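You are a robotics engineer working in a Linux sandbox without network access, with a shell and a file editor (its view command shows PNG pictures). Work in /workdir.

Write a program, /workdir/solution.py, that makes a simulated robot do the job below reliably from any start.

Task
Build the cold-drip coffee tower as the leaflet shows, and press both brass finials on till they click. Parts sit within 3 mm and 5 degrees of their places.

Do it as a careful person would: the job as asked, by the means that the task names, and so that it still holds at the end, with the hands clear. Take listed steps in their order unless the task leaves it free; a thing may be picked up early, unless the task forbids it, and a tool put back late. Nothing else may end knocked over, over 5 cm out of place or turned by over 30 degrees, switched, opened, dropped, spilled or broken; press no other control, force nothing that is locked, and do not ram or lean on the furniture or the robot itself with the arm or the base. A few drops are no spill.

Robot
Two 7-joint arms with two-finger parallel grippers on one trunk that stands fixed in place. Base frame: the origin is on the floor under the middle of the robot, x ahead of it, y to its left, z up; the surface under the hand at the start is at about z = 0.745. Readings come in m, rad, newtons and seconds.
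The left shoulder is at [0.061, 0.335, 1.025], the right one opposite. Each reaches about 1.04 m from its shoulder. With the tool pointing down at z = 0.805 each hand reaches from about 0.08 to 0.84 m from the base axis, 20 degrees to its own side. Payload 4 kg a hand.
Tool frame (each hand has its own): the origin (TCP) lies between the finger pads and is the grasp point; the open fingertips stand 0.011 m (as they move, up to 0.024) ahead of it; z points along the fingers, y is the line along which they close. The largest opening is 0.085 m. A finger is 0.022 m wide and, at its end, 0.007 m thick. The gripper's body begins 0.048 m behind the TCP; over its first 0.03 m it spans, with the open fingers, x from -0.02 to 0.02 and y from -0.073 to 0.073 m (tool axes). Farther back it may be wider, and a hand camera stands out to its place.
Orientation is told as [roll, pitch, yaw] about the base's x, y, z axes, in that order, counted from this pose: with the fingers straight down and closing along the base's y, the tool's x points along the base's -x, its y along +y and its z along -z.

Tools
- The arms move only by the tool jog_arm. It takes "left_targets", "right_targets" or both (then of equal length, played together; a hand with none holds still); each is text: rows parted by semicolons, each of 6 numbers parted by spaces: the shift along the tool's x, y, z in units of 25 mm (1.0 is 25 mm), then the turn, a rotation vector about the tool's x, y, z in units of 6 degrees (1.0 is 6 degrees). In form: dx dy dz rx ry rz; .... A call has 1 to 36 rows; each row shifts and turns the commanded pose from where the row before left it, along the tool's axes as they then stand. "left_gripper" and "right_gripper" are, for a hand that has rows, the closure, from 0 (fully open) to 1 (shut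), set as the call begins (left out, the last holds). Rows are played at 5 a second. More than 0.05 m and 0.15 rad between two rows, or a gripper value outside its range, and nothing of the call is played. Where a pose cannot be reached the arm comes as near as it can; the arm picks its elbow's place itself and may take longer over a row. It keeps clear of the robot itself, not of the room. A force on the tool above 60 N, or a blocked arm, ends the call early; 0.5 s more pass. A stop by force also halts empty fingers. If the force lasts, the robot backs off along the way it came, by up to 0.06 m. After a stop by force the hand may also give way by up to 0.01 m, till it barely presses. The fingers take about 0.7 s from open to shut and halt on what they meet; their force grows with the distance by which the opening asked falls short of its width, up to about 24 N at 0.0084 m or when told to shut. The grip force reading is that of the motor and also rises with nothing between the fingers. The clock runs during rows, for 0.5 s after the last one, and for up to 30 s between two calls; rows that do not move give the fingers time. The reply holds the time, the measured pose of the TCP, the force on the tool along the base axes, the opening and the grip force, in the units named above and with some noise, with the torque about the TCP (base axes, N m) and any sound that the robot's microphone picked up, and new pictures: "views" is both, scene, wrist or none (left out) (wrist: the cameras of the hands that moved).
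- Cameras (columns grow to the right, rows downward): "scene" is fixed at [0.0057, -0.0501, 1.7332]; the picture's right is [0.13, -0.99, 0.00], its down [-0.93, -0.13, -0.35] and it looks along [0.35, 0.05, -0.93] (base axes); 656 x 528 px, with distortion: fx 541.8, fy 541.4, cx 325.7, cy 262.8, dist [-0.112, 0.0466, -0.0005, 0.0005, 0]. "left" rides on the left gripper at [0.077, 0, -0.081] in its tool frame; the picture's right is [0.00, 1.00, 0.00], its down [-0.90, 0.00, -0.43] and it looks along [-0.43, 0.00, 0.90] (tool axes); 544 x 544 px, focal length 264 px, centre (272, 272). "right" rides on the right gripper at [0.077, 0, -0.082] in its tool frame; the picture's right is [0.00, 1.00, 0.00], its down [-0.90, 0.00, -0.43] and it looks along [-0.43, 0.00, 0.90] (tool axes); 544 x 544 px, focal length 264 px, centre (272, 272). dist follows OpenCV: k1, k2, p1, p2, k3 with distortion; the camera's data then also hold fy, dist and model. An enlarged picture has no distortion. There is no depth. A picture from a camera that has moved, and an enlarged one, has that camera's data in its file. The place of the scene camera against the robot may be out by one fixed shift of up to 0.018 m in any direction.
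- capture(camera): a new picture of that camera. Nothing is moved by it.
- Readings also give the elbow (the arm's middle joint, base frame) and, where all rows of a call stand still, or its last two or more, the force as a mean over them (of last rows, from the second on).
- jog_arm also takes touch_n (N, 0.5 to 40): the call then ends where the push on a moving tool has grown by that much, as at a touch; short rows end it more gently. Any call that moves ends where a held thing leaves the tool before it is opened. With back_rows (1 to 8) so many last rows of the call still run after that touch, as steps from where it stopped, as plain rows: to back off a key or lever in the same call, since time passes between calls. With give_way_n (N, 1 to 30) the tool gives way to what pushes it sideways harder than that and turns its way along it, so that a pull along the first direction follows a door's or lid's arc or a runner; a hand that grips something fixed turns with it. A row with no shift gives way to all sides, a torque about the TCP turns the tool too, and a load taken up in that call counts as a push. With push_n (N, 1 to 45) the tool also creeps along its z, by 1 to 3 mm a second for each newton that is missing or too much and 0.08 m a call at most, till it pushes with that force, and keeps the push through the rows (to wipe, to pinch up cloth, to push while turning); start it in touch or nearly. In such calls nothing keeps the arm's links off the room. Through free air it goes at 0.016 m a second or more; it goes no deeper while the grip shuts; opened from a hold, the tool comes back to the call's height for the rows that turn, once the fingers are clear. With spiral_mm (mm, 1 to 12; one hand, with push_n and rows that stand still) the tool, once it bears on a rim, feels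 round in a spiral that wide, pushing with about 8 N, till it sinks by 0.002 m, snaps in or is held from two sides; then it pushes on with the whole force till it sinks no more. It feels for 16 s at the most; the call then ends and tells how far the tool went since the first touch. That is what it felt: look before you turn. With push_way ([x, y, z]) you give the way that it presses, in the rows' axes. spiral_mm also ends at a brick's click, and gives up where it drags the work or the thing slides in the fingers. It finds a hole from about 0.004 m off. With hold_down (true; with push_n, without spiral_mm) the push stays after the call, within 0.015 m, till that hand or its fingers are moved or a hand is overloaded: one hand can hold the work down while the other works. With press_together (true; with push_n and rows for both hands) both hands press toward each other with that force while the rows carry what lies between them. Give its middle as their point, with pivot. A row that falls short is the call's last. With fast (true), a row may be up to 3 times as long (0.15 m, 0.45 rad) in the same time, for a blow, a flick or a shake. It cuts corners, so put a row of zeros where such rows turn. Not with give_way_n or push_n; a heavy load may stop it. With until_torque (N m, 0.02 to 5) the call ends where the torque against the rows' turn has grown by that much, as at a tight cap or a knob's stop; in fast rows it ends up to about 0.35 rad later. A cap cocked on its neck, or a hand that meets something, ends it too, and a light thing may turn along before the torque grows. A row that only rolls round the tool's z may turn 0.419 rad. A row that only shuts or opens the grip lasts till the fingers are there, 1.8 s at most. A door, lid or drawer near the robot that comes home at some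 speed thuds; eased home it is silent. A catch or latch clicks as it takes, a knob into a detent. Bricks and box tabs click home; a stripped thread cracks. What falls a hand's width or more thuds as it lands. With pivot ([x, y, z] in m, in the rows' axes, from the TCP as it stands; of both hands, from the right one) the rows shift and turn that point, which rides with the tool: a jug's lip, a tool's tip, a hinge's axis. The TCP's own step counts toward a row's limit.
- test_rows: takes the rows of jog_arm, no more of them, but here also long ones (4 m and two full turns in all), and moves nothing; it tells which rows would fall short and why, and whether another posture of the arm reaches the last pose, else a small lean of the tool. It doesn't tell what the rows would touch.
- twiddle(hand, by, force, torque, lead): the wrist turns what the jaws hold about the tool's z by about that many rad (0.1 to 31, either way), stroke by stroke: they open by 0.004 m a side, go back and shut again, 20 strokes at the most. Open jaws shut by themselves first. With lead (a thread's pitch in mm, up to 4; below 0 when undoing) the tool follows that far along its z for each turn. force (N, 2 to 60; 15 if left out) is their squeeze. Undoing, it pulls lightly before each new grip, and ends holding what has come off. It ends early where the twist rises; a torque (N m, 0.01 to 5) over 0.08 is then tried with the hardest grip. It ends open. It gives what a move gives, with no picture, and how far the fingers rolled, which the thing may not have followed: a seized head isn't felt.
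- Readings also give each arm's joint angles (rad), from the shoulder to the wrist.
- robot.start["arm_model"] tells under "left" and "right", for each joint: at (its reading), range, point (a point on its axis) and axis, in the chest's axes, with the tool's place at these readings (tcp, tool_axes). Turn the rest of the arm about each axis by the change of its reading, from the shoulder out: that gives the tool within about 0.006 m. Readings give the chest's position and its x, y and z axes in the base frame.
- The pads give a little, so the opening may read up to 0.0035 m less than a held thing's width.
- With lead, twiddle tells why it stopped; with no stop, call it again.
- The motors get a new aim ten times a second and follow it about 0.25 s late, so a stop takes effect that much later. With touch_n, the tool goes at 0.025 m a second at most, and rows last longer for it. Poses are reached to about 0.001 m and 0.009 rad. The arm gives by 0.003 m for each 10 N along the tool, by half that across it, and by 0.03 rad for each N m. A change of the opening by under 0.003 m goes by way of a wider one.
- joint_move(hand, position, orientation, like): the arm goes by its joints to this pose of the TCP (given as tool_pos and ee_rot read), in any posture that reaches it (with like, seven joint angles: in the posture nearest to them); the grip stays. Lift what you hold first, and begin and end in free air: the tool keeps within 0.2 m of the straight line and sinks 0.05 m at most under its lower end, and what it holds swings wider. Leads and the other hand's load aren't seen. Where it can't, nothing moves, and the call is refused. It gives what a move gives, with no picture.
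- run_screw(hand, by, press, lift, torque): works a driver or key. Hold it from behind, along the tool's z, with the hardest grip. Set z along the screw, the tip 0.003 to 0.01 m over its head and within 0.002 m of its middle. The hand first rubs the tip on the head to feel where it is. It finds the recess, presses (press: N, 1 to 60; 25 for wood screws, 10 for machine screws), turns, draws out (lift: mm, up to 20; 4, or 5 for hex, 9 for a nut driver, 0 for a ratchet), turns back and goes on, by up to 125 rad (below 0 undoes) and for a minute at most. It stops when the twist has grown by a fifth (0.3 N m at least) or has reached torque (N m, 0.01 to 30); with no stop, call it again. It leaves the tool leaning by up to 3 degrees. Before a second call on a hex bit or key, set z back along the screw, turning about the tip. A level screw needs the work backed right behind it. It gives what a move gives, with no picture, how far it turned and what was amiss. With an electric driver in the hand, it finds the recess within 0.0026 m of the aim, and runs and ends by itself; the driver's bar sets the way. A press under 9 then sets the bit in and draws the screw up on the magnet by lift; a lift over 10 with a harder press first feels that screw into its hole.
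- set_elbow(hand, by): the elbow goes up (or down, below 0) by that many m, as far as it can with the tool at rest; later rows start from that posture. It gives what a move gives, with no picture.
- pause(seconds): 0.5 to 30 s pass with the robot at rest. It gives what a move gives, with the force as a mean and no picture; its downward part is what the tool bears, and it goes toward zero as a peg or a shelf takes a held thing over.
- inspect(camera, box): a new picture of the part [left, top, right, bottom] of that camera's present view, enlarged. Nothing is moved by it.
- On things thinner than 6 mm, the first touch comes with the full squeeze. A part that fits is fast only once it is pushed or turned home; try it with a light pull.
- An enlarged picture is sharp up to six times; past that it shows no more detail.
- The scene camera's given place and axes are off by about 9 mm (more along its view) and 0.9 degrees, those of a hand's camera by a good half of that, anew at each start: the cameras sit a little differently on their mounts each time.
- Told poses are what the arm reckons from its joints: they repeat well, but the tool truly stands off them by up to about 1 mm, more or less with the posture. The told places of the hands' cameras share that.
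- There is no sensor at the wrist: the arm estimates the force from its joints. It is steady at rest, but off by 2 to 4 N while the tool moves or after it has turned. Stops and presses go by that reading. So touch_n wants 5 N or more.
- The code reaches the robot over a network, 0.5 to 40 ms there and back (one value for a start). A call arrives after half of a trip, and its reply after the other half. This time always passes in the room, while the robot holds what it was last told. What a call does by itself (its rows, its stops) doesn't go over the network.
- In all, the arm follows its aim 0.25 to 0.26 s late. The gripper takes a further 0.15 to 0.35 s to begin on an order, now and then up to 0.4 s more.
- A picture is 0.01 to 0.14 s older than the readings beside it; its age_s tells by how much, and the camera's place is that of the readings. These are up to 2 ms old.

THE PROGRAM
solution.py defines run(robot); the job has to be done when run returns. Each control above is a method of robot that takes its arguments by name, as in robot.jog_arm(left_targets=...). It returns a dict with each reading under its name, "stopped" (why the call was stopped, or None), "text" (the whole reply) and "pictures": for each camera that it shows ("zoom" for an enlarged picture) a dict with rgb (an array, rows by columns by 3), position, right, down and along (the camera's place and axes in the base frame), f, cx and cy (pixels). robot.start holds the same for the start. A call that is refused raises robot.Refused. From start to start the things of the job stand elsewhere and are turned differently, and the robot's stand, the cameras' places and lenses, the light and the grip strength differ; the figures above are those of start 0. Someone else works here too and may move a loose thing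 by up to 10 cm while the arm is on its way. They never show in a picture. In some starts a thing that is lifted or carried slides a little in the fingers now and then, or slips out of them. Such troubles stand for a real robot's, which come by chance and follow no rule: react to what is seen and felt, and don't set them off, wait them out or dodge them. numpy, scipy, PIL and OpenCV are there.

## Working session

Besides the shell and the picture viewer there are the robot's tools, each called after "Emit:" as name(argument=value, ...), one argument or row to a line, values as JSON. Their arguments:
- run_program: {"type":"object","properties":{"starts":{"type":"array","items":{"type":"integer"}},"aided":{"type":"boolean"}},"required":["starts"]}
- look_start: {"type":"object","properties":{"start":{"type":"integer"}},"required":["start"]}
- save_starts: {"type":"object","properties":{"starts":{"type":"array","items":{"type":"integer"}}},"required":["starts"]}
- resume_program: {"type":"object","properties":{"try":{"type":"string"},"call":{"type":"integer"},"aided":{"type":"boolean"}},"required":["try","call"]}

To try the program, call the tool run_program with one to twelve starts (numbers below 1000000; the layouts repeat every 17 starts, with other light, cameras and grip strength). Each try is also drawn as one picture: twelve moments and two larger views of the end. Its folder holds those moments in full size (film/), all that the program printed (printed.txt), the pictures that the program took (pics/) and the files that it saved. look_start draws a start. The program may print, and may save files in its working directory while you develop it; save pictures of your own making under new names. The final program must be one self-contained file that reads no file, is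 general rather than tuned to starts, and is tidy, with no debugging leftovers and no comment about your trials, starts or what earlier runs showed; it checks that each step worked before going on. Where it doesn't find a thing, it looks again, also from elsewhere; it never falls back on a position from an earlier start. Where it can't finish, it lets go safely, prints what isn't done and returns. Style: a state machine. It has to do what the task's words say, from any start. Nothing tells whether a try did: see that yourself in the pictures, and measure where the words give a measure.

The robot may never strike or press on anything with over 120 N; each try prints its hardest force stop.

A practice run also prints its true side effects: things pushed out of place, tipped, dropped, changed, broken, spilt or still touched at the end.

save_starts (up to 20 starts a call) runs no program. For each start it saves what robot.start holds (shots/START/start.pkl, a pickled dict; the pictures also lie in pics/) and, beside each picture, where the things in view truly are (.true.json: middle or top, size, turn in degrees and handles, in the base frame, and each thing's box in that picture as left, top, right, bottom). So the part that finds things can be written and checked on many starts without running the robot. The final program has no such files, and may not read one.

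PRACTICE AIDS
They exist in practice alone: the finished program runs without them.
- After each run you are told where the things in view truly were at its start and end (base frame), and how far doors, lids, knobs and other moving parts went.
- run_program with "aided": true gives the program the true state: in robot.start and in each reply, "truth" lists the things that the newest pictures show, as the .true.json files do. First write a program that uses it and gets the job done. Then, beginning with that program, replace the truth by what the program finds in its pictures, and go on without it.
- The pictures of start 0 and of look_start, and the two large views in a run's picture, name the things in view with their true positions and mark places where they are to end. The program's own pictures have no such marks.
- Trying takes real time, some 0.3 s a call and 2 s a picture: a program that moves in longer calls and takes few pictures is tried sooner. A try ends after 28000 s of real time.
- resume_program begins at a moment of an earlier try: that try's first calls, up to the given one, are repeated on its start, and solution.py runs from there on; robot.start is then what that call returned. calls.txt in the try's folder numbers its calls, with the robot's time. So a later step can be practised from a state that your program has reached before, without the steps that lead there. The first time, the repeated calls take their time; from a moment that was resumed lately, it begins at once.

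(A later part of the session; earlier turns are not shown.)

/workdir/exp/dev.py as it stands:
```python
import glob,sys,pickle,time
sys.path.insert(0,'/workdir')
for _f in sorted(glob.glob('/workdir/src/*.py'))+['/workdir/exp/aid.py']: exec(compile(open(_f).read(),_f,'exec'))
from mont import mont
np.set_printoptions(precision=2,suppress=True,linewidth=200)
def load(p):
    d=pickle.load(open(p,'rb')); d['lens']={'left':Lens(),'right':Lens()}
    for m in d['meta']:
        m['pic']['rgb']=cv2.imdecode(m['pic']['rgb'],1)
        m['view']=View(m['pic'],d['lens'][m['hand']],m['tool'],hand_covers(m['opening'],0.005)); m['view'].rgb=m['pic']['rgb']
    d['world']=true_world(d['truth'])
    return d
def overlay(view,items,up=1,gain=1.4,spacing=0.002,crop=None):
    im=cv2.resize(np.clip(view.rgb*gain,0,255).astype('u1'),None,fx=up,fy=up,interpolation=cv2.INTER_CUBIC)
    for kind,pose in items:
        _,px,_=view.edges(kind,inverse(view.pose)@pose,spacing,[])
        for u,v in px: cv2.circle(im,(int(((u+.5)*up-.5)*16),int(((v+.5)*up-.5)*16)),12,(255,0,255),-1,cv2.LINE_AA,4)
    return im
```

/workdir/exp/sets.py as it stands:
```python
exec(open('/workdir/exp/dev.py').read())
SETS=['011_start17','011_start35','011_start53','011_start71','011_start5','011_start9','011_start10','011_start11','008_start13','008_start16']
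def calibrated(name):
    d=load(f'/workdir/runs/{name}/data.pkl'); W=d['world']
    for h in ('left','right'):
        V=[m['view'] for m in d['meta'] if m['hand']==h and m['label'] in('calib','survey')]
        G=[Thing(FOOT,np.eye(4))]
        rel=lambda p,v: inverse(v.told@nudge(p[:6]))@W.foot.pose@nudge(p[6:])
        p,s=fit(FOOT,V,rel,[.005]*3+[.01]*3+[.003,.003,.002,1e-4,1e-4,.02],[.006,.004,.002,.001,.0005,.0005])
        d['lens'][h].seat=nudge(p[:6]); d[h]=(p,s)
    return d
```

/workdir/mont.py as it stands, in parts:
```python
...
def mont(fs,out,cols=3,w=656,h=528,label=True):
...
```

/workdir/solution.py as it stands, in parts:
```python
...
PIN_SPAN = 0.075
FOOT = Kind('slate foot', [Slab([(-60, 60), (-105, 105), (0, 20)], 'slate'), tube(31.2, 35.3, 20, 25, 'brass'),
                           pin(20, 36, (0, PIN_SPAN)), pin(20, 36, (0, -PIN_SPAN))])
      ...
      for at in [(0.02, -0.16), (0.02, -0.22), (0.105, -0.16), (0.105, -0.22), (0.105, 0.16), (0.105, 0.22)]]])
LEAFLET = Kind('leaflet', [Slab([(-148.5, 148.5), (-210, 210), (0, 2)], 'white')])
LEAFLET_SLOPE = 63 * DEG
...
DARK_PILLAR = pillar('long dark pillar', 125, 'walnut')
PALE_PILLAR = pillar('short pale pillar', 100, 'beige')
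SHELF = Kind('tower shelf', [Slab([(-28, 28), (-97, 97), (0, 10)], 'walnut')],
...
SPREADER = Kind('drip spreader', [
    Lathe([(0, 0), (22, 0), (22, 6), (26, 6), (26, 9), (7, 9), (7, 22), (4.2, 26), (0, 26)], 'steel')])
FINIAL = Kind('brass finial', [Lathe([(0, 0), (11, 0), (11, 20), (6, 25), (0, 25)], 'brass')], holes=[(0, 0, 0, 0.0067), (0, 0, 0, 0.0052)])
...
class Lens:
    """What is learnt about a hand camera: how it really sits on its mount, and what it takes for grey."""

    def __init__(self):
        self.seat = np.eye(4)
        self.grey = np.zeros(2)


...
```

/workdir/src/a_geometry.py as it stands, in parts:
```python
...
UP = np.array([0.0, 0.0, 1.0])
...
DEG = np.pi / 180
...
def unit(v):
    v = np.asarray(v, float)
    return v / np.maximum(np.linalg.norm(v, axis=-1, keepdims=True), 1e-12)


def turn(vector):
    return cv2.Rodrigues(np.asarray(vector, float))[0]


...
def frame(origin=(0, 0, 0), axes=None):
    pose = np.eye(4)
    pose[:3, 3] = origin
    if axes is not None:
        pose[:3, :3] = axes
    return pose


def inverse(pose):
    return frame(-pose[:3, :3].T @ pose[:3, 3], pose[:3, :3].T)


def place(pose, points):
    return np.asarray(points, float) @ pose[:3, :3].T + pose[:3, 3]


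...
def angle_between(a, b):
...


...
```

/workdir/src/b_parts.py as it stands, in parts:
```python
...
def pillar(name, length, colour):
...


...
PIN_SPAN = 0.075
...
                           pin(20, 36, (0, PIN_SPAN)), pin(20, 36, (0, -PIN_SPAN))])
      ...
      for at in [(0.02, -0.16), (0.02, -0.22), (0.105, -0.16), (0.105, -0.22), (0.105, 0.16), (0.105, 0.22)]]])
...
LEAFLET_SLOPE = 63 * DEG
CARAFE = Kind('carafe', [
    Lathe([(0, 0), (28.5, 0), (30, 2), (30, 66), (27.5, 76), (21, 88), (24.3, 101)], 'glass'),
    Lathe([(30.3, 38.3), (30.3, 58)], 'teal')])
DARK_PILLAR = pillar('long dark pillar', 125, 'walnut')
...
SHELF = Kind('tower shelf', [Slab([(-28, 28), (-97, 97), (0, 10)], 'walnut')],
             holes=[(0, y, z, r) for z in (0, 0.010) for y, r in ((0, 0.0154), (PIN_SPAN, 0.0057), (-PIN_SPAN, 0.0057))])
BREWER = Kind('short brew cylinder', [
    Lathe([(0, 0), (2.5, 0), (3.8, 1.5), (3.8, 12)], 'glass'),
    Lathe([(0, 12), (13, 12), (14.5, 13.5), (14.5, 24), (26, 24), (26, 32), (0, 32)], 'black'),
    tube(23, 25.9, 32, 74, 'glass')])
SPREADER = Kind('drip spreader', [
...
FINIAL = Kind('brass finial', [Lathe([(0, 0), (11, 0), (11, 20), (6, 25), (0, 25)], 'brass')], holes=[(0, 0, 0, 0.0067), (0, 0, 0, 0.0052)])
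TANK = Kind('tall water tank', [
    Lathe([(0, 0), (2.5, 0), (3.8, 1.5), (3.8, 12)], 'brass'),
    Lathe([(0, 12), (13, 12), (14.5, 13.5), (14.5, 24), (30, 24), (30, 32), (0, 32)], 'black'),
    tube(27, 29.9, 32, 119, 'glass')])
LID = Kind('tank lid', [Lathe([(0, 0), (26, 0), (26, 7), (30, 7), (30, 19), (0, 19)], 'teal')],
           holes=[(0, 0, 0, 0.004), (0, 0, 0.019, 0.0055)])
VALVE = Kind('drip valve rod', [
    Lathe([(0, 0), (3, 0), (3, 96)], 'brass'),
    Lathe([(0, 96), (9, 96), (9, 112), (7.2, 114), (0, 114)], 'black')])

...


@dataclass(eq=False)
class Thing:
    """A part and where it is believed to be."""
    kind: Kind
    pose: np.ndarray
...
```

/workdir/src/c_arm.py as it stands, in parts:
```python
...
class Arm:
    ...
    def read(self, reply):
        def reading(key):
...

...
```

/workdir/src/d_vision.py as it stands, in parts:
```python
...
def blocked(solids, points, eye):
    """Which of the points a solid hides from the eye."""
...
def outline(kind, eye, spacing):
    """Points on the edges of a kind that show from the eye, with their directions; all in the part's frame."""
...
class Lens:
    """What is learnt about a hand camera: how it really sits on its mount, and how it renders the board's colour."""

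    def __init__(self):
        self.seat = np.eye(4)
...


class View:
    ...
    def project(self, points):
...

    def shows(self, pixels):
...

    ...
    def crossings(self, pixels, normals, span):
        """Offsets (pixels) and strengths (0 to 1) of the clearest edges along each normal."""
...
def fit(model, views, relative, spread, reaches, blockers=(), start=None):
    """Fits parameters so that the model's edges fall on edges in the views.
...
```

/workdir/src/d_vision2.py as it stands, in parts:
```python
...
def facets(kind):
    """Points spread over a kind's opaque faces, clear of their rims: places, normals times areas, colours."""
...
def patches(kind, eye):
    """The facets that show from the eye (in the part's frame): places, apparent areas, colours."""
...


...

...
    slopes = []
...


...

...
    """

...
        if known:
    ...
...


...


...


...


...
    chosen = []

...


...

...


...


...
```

```bash
cd /workdir
python - <<'E'
s=open('src/b_parts.py').read()
s=s.replace("PALE_PILLAR = pillar('short pale pillar', 100, 'beige')","PALE_PILLAR = pillar('short pale pillar', 100, 'maple')")
s=s.replace("(0, 20)], 'slate')","(0, 20)], 'black')").replace("(0, 26)], 'steel')","(0, 26)], 'grey')").replace("(0, 2)], 'white')","(0, 2)], 'grey')")
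s=s.replace('''

@dataclass(eq=False)
class Thing:''','''
# The tilts, in degrees, at which each part can rest on a level surface.
RESTS = {CARAFE: (0, 90, 180), DARK_PILLAR: (0, 90), PALE_PILLAR: (0, 90), SHELF: (0,), BREWER: (0, 47, 90, 180),
         SPREADER: (0, 141, 180), FINIAL: (0, 90, 180), TANK: (0, 90, 180), LID: (0, 90, 180), VALVE: (86.5,)}
# Where the board's pegs, supports and stand hold parts, in the board's frame.
STOCK = ([(DARK_PILLAR, (0.105, y, 0.012)) for y in (0.16, 0.22)] + [(PALE_PILLAR, (0.105, y, 0.012)) for y in (-0.16, -0.22)] +
         [(SHELF, (-0.1, y, 0.024)) for y in (0.125, -0.125)] + [(VALVE, (-0.1, -0.29, 0.014))])


@dataclass(eq=False)
class Thing:''')
open('src/b_parts.py','w').write(s)
s=open('src/d_vision.py').read()
s=s.replace('''how it really sits on its mount, and what it takes for grey."""''','''how it really sits on its mount, and how it renders the board's colour."""''')
s=s.replace("self.grey = np.zeros(2)","self.tint = np.array([4.8, 0.145, 0.225])")
open('src/d_vision.py','w').write(s)
E
cat >> src/d_vision2.py <<'E'


# Ranges of lightness, red - green and green - blue against the board's colour, and how softly they end.
COLOURS = {'teal': ((-9, 9), (-9, -0.32), (-0.35, 0)), 'brass': ((-9, 9), (0.05, 9), (0.28, 9)),
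           'walnut': ((-9, -0.15), (0.055, 0.3), (-0.17, 0.07)), 'maple': ((-9, 0), (0.05, 0.13), (0.08, 0.2)),
           'beige': ((-9, 9), (-0.02, 0.02), (-0.04, 0.04)), 'black': ((-9, -0.45), (-0.18, -0.04), (-0.28, -0.1)),
           'grey': ((-9, 9), (-0.14, -0.05), (-0.26, -0.11))}
SOFTNESS = np.array([0.25, 0.045, 0.08])
DIRECTIONS, EDGE_MARKS, COLOUR_MARKS = 6, 40, 12


def likeness(values, colour):
    low, high = np.array(COLOURS[colour]).T
    return np.clip(1 - (np.maximum(low - values, values - high) / SOFTNESS).max(-1), 0, 1)


def spread_out(layer, width):
    """Lets each value reach about this many pixels to all sides, fading."""
    widened = layer
    for reach, share in ((0.5, 1.0), (1.0, 0.75), (1.6, 0.35)):
        size = 2 * round(reach * width) + 1
        widened = np.maximum(widened, share * cv2.dilate(layer, cv2.getStructuringElement(cv2.MORPH_ELLIPSE, (size, size))))
    return widened


def sharp_edges(view):
    """For each direction of the normal, the strength (0 to 1) of the sharp edges in the view."""
    right, down = (cv2.Sobel(view.image, cv2.CV_32F, *order, scale=1 / 8) for order in ((1, 0), (0, 1)))
    normals = [(np.cos(angle), np.sin(angle)) for angle in np.arange(DIRECTIONS) * np.pi / DIRECTIONS]

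    def moved(layer, x, y):
        return cv2.warpAffine(layer, np.array([[1, 0, x], [0, 1, y]]), layer.shape[1::-1], borderMode=cv2.BORDER_REPLICATE)
    slopes = []
    for x, y in normals:
        slope = float(x) * right + float(y) * down
        slopes.append(np.linalg.norm(slope + moved(slope, -2 * y, 2 * x) + moved(slope, 2 * y, -2 * x), axis=2) / 3)
    steepest, layers = np.max(slopes, 0), []
    for slope, (x, y) in zip(slopes, normals):
        crest = (slope >= moved(slope, x, y)) & (slope >= moved(slope, -x, -y)) & (slope > 0.85 * steepest)
        excess = np.maximum(slope - np.minimum(moved(slope, 3 * x, 3 * y), moved(slope, -3 * x, -3 * y)) - view.noise, 0)
        layers.append((crest * excess / (excess + 1.5 * view.noise + 0.003)).astype(np.float32))
    return layers


class Clues:
    """A view laid out for quick look-up: what speaks for an edge of each direction and for each colour.

    What the known things account for speaks neither for nor against anything.
    """

    def __init__(self, view, blur, known=()):
        self.view = view
        shown, unexplained = view.free.copy(), np.ones_like(view.free)
        for thing in known:
            if thing.kind.round or thing.kind is LEAFLET:
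                cv2.fillConvexPoly(shown, cv2.convexHull(view.project(place(thing.pose, thing.kind.skin)).clip(-3e3, 3e3).astype(np.int32)), 0)
        if known:
            column, row = np.rint(view.edges(known, inverse(view.pose), 0.0015, ())[1]).astype(int).T
            unexplained[row, column] = 0
        unexplained = cv2.erode(shown & unexplained, np.ones((7, 7), np.uint8))
        edges = [layer * unexplained for layer in sharp_edges(view)]
        self.unrest = cv2.integral((np.max(edges, 0) > 0.4).astype(np.uint8))
        width = blur * view.f / max(view.pose[2, 3] - 0.76, 0.1)
        layers = [np.dstack([spread_out(layer, width) - 0.3 * unexplained, unexplained]) for layer in edges]
        layers += [np.dstack([spread_out(shown * likeness(view.image - view.lens.tint, colour).astype(np.float32), width / 2) - 0.7 * shown, shown])
                   for colour in COLOURS]
        self.stack = np.vstack(layers).astype(np.float32)

    def restless(self, point, radius):
        """The length of the unexplained edges within a radius of the point."""
        seen = place(inverse(self.view.pose), point)
        scale = self.view.f / seen[2]
        (left, top), (right, bottom) = np.clip(self.view.pixels(seen) + np.array([[-1], [1]]) * radius * scale,
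                                               0, self.view.free.shape[::-1]).astype(int)
        table = self.unrest
        return (table[bottom, right] - table[top, right] - table[bottom, left] + table[top, left]) / scale


def evenly(weights, count):
    return np.searchsorted(np.cumsum(weights), (np.arange(count) + 0.5) / count * np.sum(weights))


@functools.cache
def sketches(kind):
    """Edge marks, their directions, colour marks and their layers, about the middle, for views every 10 degrees off the axis."""
    rows, count = [], EDGE_MARKS * (1 if kind.round else 3)
    for angle in np.radians(np.arange(0, 181, 10)).clip(0.03, np.pi - 0.03) if kind.round else [0.0]:
        ray = np.array([np.sin(angle), 0, np.cos(angle)])
        eye = kind.middle + ray * (0.38 if kind.round else 5.0)
        points, directions = outline(kind, eye, kind.extent / 40)
        marks = evenly(np.linalg.norm(np.cross(directions, ray), axis=1) ** 2 + 1e-6, count)
        spots, areas, colours = patches(kind, eye)
        if not len(spots):
            spots, areas, colours = facets(kind)[0], np.ones(len(facets(kind)[0])), facets(kind)[2]
        shares = {colour: areas[colours == colour].sum() for colour in set(colours)}
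        picks = evenly(areas / np.array([shares[colour] for colour in colours]) ** 0.6, COLOUR_MARKS)
        rows.append((np.vstack([points[marks], spots[picks]]) - kind.middle, directions[marks],
                     [DIRECTIONS + list(COLOURS).index(colour) for colour in colours[picks]]))
    return [np.array(column) for column in zip(*rows)]


def scan(kind, turns, middles, clues):
    """Scores for the kind with each of the turns (axes) and its middle at each of the points."""
    totals = np.zeros((2, len(middles), len(turns)))
    for clue in clues:
        view, (height, _) = clue.view, clue.view.free.shape
        camera, frames, which = inverse(view.pose), turns, np.zeros(len(turns), int)
        ray = unit(view.pose[:3, 3] - middles.mean(0))
        if kind.round:
            axis = turns[:, :, 2]
            side = unit(np.cross(axis, ray + 1e-6))
            frames = np.stack([np.cross(side, axis), side, axis], 2)
            which = np.rint(np.arccos(np.clip(axis @ ray, -1, 1)) / (10 * DEG)).astype(int)
        marks, directions, colours = (column[which] for column in sketches(kind))
        frames = (camera[:3, :3] @ frames).transpose(0, 2, 1)
        marks, directions, centres = marks @ frames, directions @ frames, place(camera, middles)
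        sight = marks[:, :directions.shape[1]] + centres.mean(0)
        run = directions[..., :2] - sight[..., :2] * directions[..., 2:] / sight[..., 2:]
        layers = np.hstack([np.rint(np.arctan2(run[..., 0], -run[..., 1]) * DIRECTIONS / np.pi) % DIRECTIONS, colours])
        x, y, z = centres.T.astype(np.float32)[:, :, None] + marks.reshape(-1, 3).T.astype(np.float32)[:, None]
        z = np.float32(view.f) / np.maximum(z, 0.02)
        x, y = x * z + np.float32(view.centre[0]), y * z + np.float32(view.centre[1])
        x[(y < 0) | (y > height - 1)] = -9
        values = cv2.remap(clue.stack, x, y + (height * layers.ravel()).astype(np.float32), None, cv2.INTER_NEAREST)
        weights = np.r_[np.full(directions.shape[1], 0.65 / directions.shape[1]), np.full(COLOUR_MARKS, 0.35 / COLOUR_MARKS)]
        totals += np.einsum('mknc,n->cmk', values.reshape(len(middles), len(turns), -1, 2), weights.astype(np.float32), optimize=True)
    return totals[0] / (totals[1] + 0.5)


def posed(kind, middle, axes):
    return frame(middle - axes @ kind.middle, axes)


def rest_turns(kind, tilt):
    """The turns at which a kind can rest with this tilt, close enough for a scan, and the height of its middle."""
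    tipped = turn((0, tilt * DEG, 0))
    count = 1 if kind.round and tilt in (0, 180) else int(np.clip(kind.extent / 0.0015, 12, 60))
    turns = [turn(UP * angle) @ tipped for angle in np.arange(count) / count * np.pi * (2 if kind.round else 1)]
    return np.array(turns), -((kind.skin - kind.middle) @ tipped[2]).min()


def best_views(point, views, count):
    """Of the views that show the point: the nearest, and those that differ most from the ones chosen."""
    rest = [view for view in views if place(inverse(view.pose), point)[2] > 0 and view.shows(view.project(point))]
    chosen = []

    def worth(view):
        ray = view.pose[:3, 3] - point
        novelty = min([angle_between(ray, other.pose[:3, 3] - point) for other in chosen] + [0.5])
        return (novelty + 0.15) * np.sqrt(view.f) / np.linalg.norm(ray)
    while rest and len(chosen) < count:
        chosen.append(max(rest, key=worth))
        rest.remove(chosen[-1])
    return chosen


def refit(thing, views, blockers, shift, swing, reaches):
    """Moves the thing onto its edges in the views; shift and swing say how freely, along and about x, y and z."""
    middle, axes = thing.middle(), thing.pose[:3, :3]

    def pose(values):
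        return posed(thing.kind, middle + values[:3], turn(values[3:]) @ axes)
    values, _ = fit(thing.kind, views, lambda values, view: inverse(view.pose) @ pose(values),
                    np.r_[np.broadcast_to(shift, 3), np.broadcast_to(swing, 3)], reaches, blockers)
    thing.pose = pose(values)


@dataclass
class Verdict:
    """How well the views bear out a thing: the shares of its edges and colours that show, and the edge length in view."""
    edges: float
    colours: float
    length: float
    exposure: float


def judge(thing, views, blockers):
    kind, spacing = thing.kind, np.clip(thing.kind.radius / 12, 0.001, 0.004)
    found, whole, tally = [np.zeros(0)], 1e-9, {}
    for view in views:
        relative = inverse(view.pose) @ thing.pose
        eye = inverse(relative)[:3, 3]
        _, pixels, normals = view.edges(kind, relative, spacing, blockers)
        whole += len(outline(kind, eye, spacing)[0])
        if len(pixels):
            offsets, strengths = view.crossings(pixels, normals, 5)
            width = max(1.0, 0.0006 * view.f / np.linalg.norm(eye - kind.middle))
            found.append((strengths * np.exp(-0.5 * (offsets / width) ** 2)).max(1))
        points, areas, colours = patches(kind, eye)
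        points = place(thing.pose, points)
        pixels = view.project(points)
        seen = view.shows(pixels)
        seen[seen] = ~blocked(blockers, points[seen], view.pose[:3, 3])
        for colour in set(colours[seen]):
            these = seen & (colours == colour)
            column, row = np.rint(pixels[these]).astype(int).T
            alike = likeness(view.image[row, column] - view.lens.tint, colour)
            tally[colour] = tally.get(colour, 0) + np.array([alike @ areas[these], areas[these].sum()])
    found = np.concatenate(found)
    hits, areas = np.array([*tally.values(), (0.5e-6, 1e-6)]).T
    return Verdict(found.sum() / max(len(found), 1), hits / areas @ areas ** 0.4 / (areas ** 0.4).sum(),
                   len(found) * spacing / max(len(views), 1), len(found) / whole)
E
cat > /tmp/t1.py <<'E'
exec(open('/workdir/exp/sets.py').read())
d=calibrated(SETS[5]); W=d['world']
V=[m['view'] for m in d['meta'] if m['label'] in('survey',)]
known=[t for t in W.things if t.built or t.kind in(DARK_PILLAR,PALE_PILLAR,SHELF,VALVE)]
t=time.time(); C=[Clues(v,0.003,known) for v in V]; print(time.time()-t)
ims=[]
for c in (C[2],C[5]):
    st=c.stack.reshape(-1,544,544,2)
    ims+=[np.clip(c.view.rgb*1.4,0,255).astype('u1'),np.dstack([np.clip((st[:6,...,0].max(0)+.3)*255,0,255).astype('u1')]*3),np.clip((st[[7,6,11],...,0].transpose(1,2,0)+.7)*255,0,255).astype('u1')]
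mont(ims,'/tmp/m.png',3,450,450)
E
python /tmp/t1.py
```

```text
3.513237953186035
```

View /tmp/m.png

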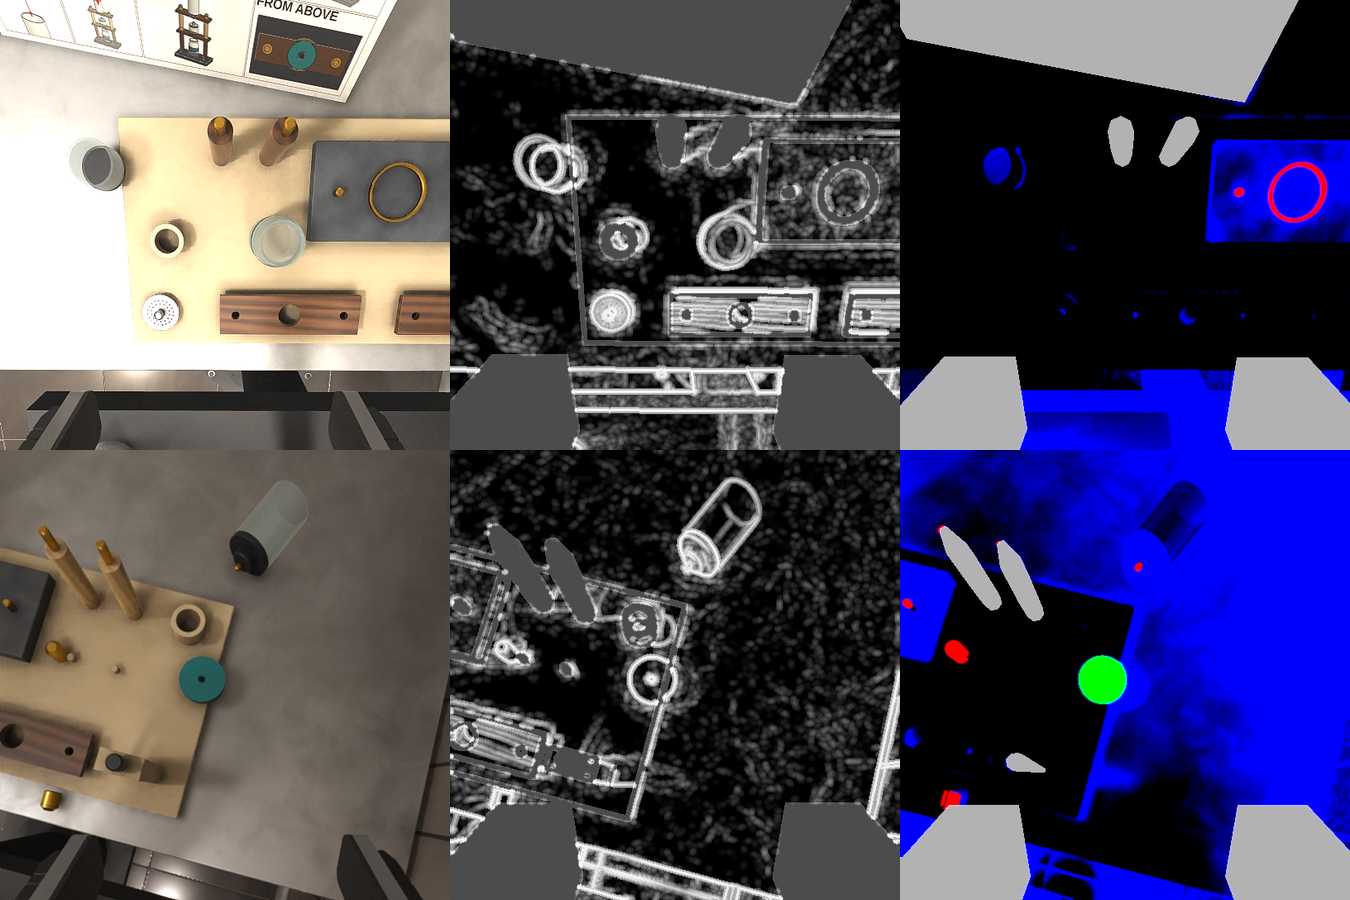

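```bash
cd /workdir && ls && cat build.sh && wc -l src/*.py exp/*.py && cat src/a_geometry.py src/b_parts.py
```

```text
build.sh
exp
mont.py
pics
runs
shots
solution.py
src
start0
truthlib.py
#!/bin/bash
# usage: build.sh [extra files]  -> solution.py
cat src/*.py "$@" > solution.py
   149 src/a_geometry.py
   133 src/b_parts.py
   168 src/c_arm.py
   210 src/d_vision.py
   236 src/d_vision2.py
   146 src/e_world.py
   142 src/f_grasps.py
    16 exp/acc.py
    20 exp/aid.py
    55 exp/asm1.py
    62 exp/asm2.py
    31 exp/base0.py
    18 exp/calib.py
    10 exp/close.py
     7 exp/data.py
    18 exp/dev.py
    60 exp/dims.py
    47 exp/gather.py
    40 exp/gather2.py
   611 exp/gather_v1.py
    31 exp/iktest.py
    17 exp/ortho.py
    28 exp/plantest.py
    11 exp/sets.py
    10 exp/slides.py
  2276 total
"""Builds the cold-drip coffee tower of the leaflet with two arms and their hand cameras.

Poses are 4 x 4 matrices in the base frame; lengths are metres, angles radians.
"""
import functools
import itertools
from dataclasses import dataclass, field

import cv2
import numpy as np
from scipy import ndimage
from scipy.spatial.transform import Rotation


# ---------------------------------------------------------------- geometry

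UP = np.array([0.0, 0.0, 1.0])
TOOL_DOWN = np.diag([-1.0, 1.0, -1.0])
DEG = np.pi / 180


class Setback(Exception):
    """A step did not work out; the state machine decides what comes next."""


def unit(v):
    v = np.asarray(v, float)
    return v / np.maximum(np.linalg.norm(v, axis=-1, keepdims=True), 1e-12)


def turn(vector):
    return cv2.Rodrigues(np.asarray(vector, float))[0]


def turn_of(axes):
    return Rotation.from_matrix(axes).as_rotvec()


def frame(origin=(0, 0, 0), axes=None):
    pose = np.eye(4)
    pose[:3, 3] = origin
    if axes is not None:
        pose[:3, :3] = axes
    return pose


def inverse(pose):
    return frame(-pose[:3, :3].T @ pose[:3, 3], pose[:3, :3].T)


def place(pose, points):
    return np.asarray(points, float) @ pose[:3, :3].T + pose[:3, 3]


def shifted(pose, by):
    return frame(pose[:3, 3] + by, pose[:3, :3])


def axes_along(axis):
    """Axes whose z is the given direction and whose y is level."""
    z = unit(axis)
    y = np.cross(UP, z)
    y = unit(y) if np.linalg.norm(y) > 1e-6 else np.array([0.0, 1.0, 0.0])
    return np.column_stack([np.cross(y, z), y, z])


def tool_axes(heading, lean, camera_above=True):
    """Tool axes with a level closing line; the fingers lean from the vertical toward the heading."""
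    z = np.array([np.sin(lean) * np.cos(heading), np.sin(lean) * np.sin(heading), -np.cos(lean)])
    y = np.array([-np.sin(heading), np.cos(heading), 0.0]) * (-1 if camera_above else 1)
    return np.column_stack([np.cross(y, z), y, z])


def angle_between(a, b):
    return float(np.arccos(np.clip(unit(a) @ unit(b), -1, 1)))


def gap(a, b):
    """Distance and angle between two poses."""
    return (float(np.linalg.norm(a[:3, 3] - b[:3, 3])),
            float(np.linalg.norm(turn_of(a[:3, :3].T @ b[:3, :3]))))


def between(a, b, shares):
    """Poses at these shares of the straight way from a to b."""
    shares = np.asarray(shares, float)[:, None]
    poses = np.tile(np.eye(4), (len(shares), 1, 1))
    poses[:, :3, :3] = a[:3, :3] @ Rotation.from_rotvec(shares * turn_of(a[:3, :3].T @ b[:3, :3])).as_matrix()
    poses[:, :3, 3] = a[:3, 3] + shares * (b[:3, 3] - a[:3, 3])
    return poses


def subdivide(start, waypoints, step, swing):
    """The way through the waypoints in pieces no longer than step and swing."""
    pieces = []
    for goal in waypoints:
        distance, angle = gap(start, goal)
        count = max(1, int(np.ceil(max(distance / step, angle / swing))))
        pieces.append(between(start, goal, np.arange(1, count + 1) / count))
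        start = goal
    return np.concatenate(pieces)


@dataclass
class Solid:
    """A box (three half sizes) or a cylinder along z (radius, half length) about its pose."""
    pose: np.ndarray
    half: tuple

    def moved(self, pose):
        return Solid(pose @ self.pose, self.half)

    def distance(self, points):
        local = np.abs((points - self.pose[:3, 3]) @ self.pose[:3, :3])
        if len(self.half) == 2:
            local = np.stack([np.hypot(local[..., 0], local[..., 1]), local[..., 2]], -1)
        local -= self.half
        return np.linalg.norm(np.maximum(local, 0), axis=-1) + np.minimum(local.max(-1), 0)


def box(x, y, z):
    """The box that spans these three ranges."""
    spans = np.array([x, y, z], float)
    return Solid(frame(spans.mean(1)), tuple(np.abs(np.diff(spans)[:, 0]) / 2))


def drum(radius, low, high, x=0.0, y=0.0):
    return Solid(frame((x, y, (low + high) / 2)), (radius, (high - low) / 2))


def rod_between(a, b, radius):
    return Solid(frame((a + b) / 2, axes_along(b - a)), (radius, np.linalg.norm(b - a) / 2 + radius))


def clearance(solids, centres, radii, enough=0.05):
    """The least gap, up to enough, between the solids and each row of spheres in centres (rows, spheres, 3)."""
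    middle = centres.mean(1)
    extent = (np.linalg.norm(centres - middle[:, None], axis=-1) + radii).max(1)
    least = np.full(len(centres), float(enough))
    for solid in solids:
        near = np.flatnonzero(solid.distance(middle) - extent < least)
        if len(near):
            least[near] = np.minimum(least[near], (solid.distance(centres[near]) - radii).min(1))
    return least


def carried(poses, spheres):
    """Centres of the spheres (rows of x, y, z, radius) as they ride on each of the poses."""
    return np.einsum('nij,pj->npi', poses[:, :3, :3], spheres[:, :3]) + poses[:, None, :3, 3]


# ---------------------------------------------------------------- parts

@dataclass
class Lathe:
    """A turned body; its profile runs as (radius, height) in mm from the underside round to the top."""
    profile: list
    colour: str
    at: tuple = (0.0, 0.0)

    def __post_init__(self):
        self.profile = np.array(self.profile, float) / 1000

    def drums(self, pick):
        """Stacked cylinders round (pick = max) or within (pick = min) the body."""
        return [drum(pick(r0, r1), z0, z1, *self.at)
                for (r0, z0), (r1, z1) in zip(self.profile, self.profile[1:]) if z1 > z0]


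@dataclass
class Slab:
    """A box, by its three ranges in mm."""
    spans: list
    colour: str

    def __post_init__(self):
        self.spans = np.array(self.spans, float) / 1000


class Kind:
    """The shape of a part: its origin lies in the middle of its underside, z points up."""

    def __init__(self, name, bodies, holes=()):
        self.name, self.holes = name, holes
        self.lathes = [b for b in bodies if isinstance(b, Lathe)]
        self.slabs = [b for b in bodies if isinstance(b, Slab)]
        boxes = [box(*slab.spans) for slab in self.slabs]
        self.solids = boxes + [d for lathe in self.lathes for d in lathe.drums(max)]
        self.opaque = boxes + [d for lathe in self.lathes if lathe.colour != 'glass' and lathe.profile[0, 0] == 0
                               for d in lathe.drums(min)]
        self.round = not self.slabs
        self.skin = self.surface_points()
        self.height = self.skin[:, 2].max()
        self.radius = np.hypot(*self.skin[:, :2].T).max()
        self.middle = UP * self.height / 2
        self.extent = np.linalg.norm(self.skin - self.middle, axis=1).max()

    def surface_points(self):
        points = []
        for slab in self.slabs:
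            points += itertools.product(*[np.linspace(a, b, 2 + int((b - a) / 0.016)) for a, b in slab.spans])
        for lathe in self.lathes:
            for (r0, z0), (r1, z1) in zip(lathe.profile, lathe.profile[1:]):
                for share in np.linspace(0, 1, 2 + int((z1 - z0) / 0.02)) if z1 > z0 else ():
                    r, z = r0 + share * (r1 - r0), z0 + share * (z1 - z0)
                    points += [(lathe.at[0] + r * np.cos(a), lathe.at[1] + r * np.sin(a), z)
                               for a in np.linspace(0, 2 * np.pi, 16 if r > 0.015 else 8, endpoint=False)]
        return np.unique(np.round(points, 5), axis=0)


def pin(low, high, at=(0.0, 0.0)):
    return Lathe([(0, low), (5, low), (5, high - 1.5), (3.5, high), (0, high)], 'brass', at)


def pillar(name, length, colour):
    return Kind(name, [Lathe([(0, 0), (12, 0), (12, length), (0, length)], colour), pin(length, length + 26)])


def tube(inner, outer, low, high, colour, at=(0.0, 0.0)):
    return Lathe([(inner, low), (outer, low), (outer, high), (inner, high), (inner, low)], colour, at)


PIN_SPAN = 0.075
FOOT = Kind('slate foot', [Slab([(-60, 60), (-105, 105), (0, 20)], 'black'), tube(31.2, 35.3, 20, 25, 'brass'),
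                           pin(20, 36, (0, PIN_SPAN)), pin(20, 36, (0, -PIN_SPAN))])
BOARD = Kind('parts board', [
    Slab([(-150, 150), (-350, 350), (0, 12)], 'beige'),
    Slab([(-112, -88), (-315, -265), (105, 110)], 'beige'),
    Slab([(-112, -88), (-315, -309), (12, 105)], 'beige'), Slab([(-112, -88), (-271, -265), (12, 105)], 'beige'),
    tube(15.4, 21, 12, 39, 'beige', (0.0, 0.29)), tube(15.4, 21, 12, 39, 'beige', (0.10, -0.30)),
    *[Slab([(-118, -82), (y - 4, y + 4), (12, 24)], 'beige') for y in (-170, -80, 80, 170)],
    *[Lathe([(0, 12), (4, 12), (4, 25), (0, 25)], 'beige', at)
      for at in [(0.02, -0.16), (0.02, -0.22), (0.105, -0.16), (0.105, -0.22), (0.105, 0.16), (0.105, 0.22)]]])
LEAFLET = Kind('leaflet', [Slab([(-148.5, 148.5), (-210, 210), (0, 2)], 'grey')])
LEAFLET_SLOPE = 63 * DEG
CARAFE = Kind('carafe', [
    Lathe([(0, 0), (28.5, 0), (30, 2), (30, 66), (27.5, 76), (21, 88), (24.3, 101)], 'glass'),
    Lathe([(30.3, 38.3), (30.3, 58)], 'teal')])
DARK_PILLAR = pillar('long dark pillar', 125, 'walnut')
PALE_PILLAR = pillar('short pale pillar', 100, 'maple')
SHELF = Kind('tower shelf', [Slab([(-28, 28), (-97, 97), (0, 10)], 'walnut')],
             holes=[(0, y, z, r) for z in (0, 0.010) for y, r in ((0, 0.0154), (PIN_SPAN, 0.0057), (-PIN_SPAN, 0.0057))])
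BREWER = Kind('short brew cylinder', [
    Lathe([(0, 0), (2.5, 0), (3.8, 1.5), (3.8, 12)], 'glass'),
    Lathe([(0, 12), (13, 12), (14.5, 13.5), (14.5, 24), (26, 24), (26, 32), (0, 32)], 'black'),
    tube(23, 25.9, 32, 74, 'glass')])
SPREADER = Kind('drip spreader', [
    Lathe([(0, 0), (22, 0), (22, 6), (26, 6), (26, 9), (7, 9), (7, 22), (4.2, 26), (0, 26)], 'grey')])
FINIAL = Kind('brass finial', [Lathe([(0, 0), (11, 0), (11, 20), (6, 25), (0, 25)], 'brass')], holes=[(0, 0, 0, 0.0067), (0, 0, 0, 0.0052)])
TANK = Kind('tall water tank', [
    Lathe([(0, 0), (2.5, 0), (3.8, 1.5), (3.8, 12)], 'brass'),
    Lathe([(0, 12), (13, 12), (14.5, 13.5), (14.5, 24), (30, 24), (30, 32), (0, 32)], 'black'),
    tube(27, 29.9, 32, 119, 'glass')])
LID = Kind('tank lid', [Lathe([(0, 0), (26, 0), (26, 7), (30, 7), (30, 19), (0, 19)], 'teal')],
           holes=[(0, 0, 0, 0.004), (0, 0, 0.019, 0.0055)])
VALVE = Kind('drip valve rod', [
    Lathe([(0, 0), (3, 0), (3, 96)], 'brass'),
    Lathe([(0, 96), (9, 96), (9, 112), (7.2, 114), (0, 114)], 'black')])

# The tilts, in degrees, at which each part can rest on a level surface.
RESTS = {CARAFE: (0, 90, 180), DARK_PILLAR: (0, 90), PALE_PILLAR: (0, 90), SHELF: (0,), BREWER: (0, 47, 90, 180),
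         SPREADER: (0, 141, 180), FINIAL: (0, 90, 180), TANK: (0, 90, 180), LID: (0, 90, 180), VALVE: (86.5,)}
# Where the board's pegs, supports and stand hold parts, in the board's frame.
STOCK = ([(DARK_PILLAR, (0.105, y, 0.012)) for y in (0.16, 0.22)] + [(PALE_PILLAR, (0.105, y, 0.012)) for y in (-0.16, -0.22)] +
         [(SHELF, (-0.1, y, 0.024)) for y in (0.125, -0.125)] + [(VALVE, (-0.1, -0.29, 0.014))])


@dataclass(eq=False)
class Thing:
    """A part and where it is believed to be."""
    kind: Kind
    pose: np.ndarray
    built: bool = False

    def solids(self):
        return [solid.moved(self.pose) for solid in self.kind.solids]

    def opaque(self):
        return [solid.moved(self.pose) for solid in self.kind.opaque]

    def middle(self):
        return place(self.pose, self.kind.middle)
```

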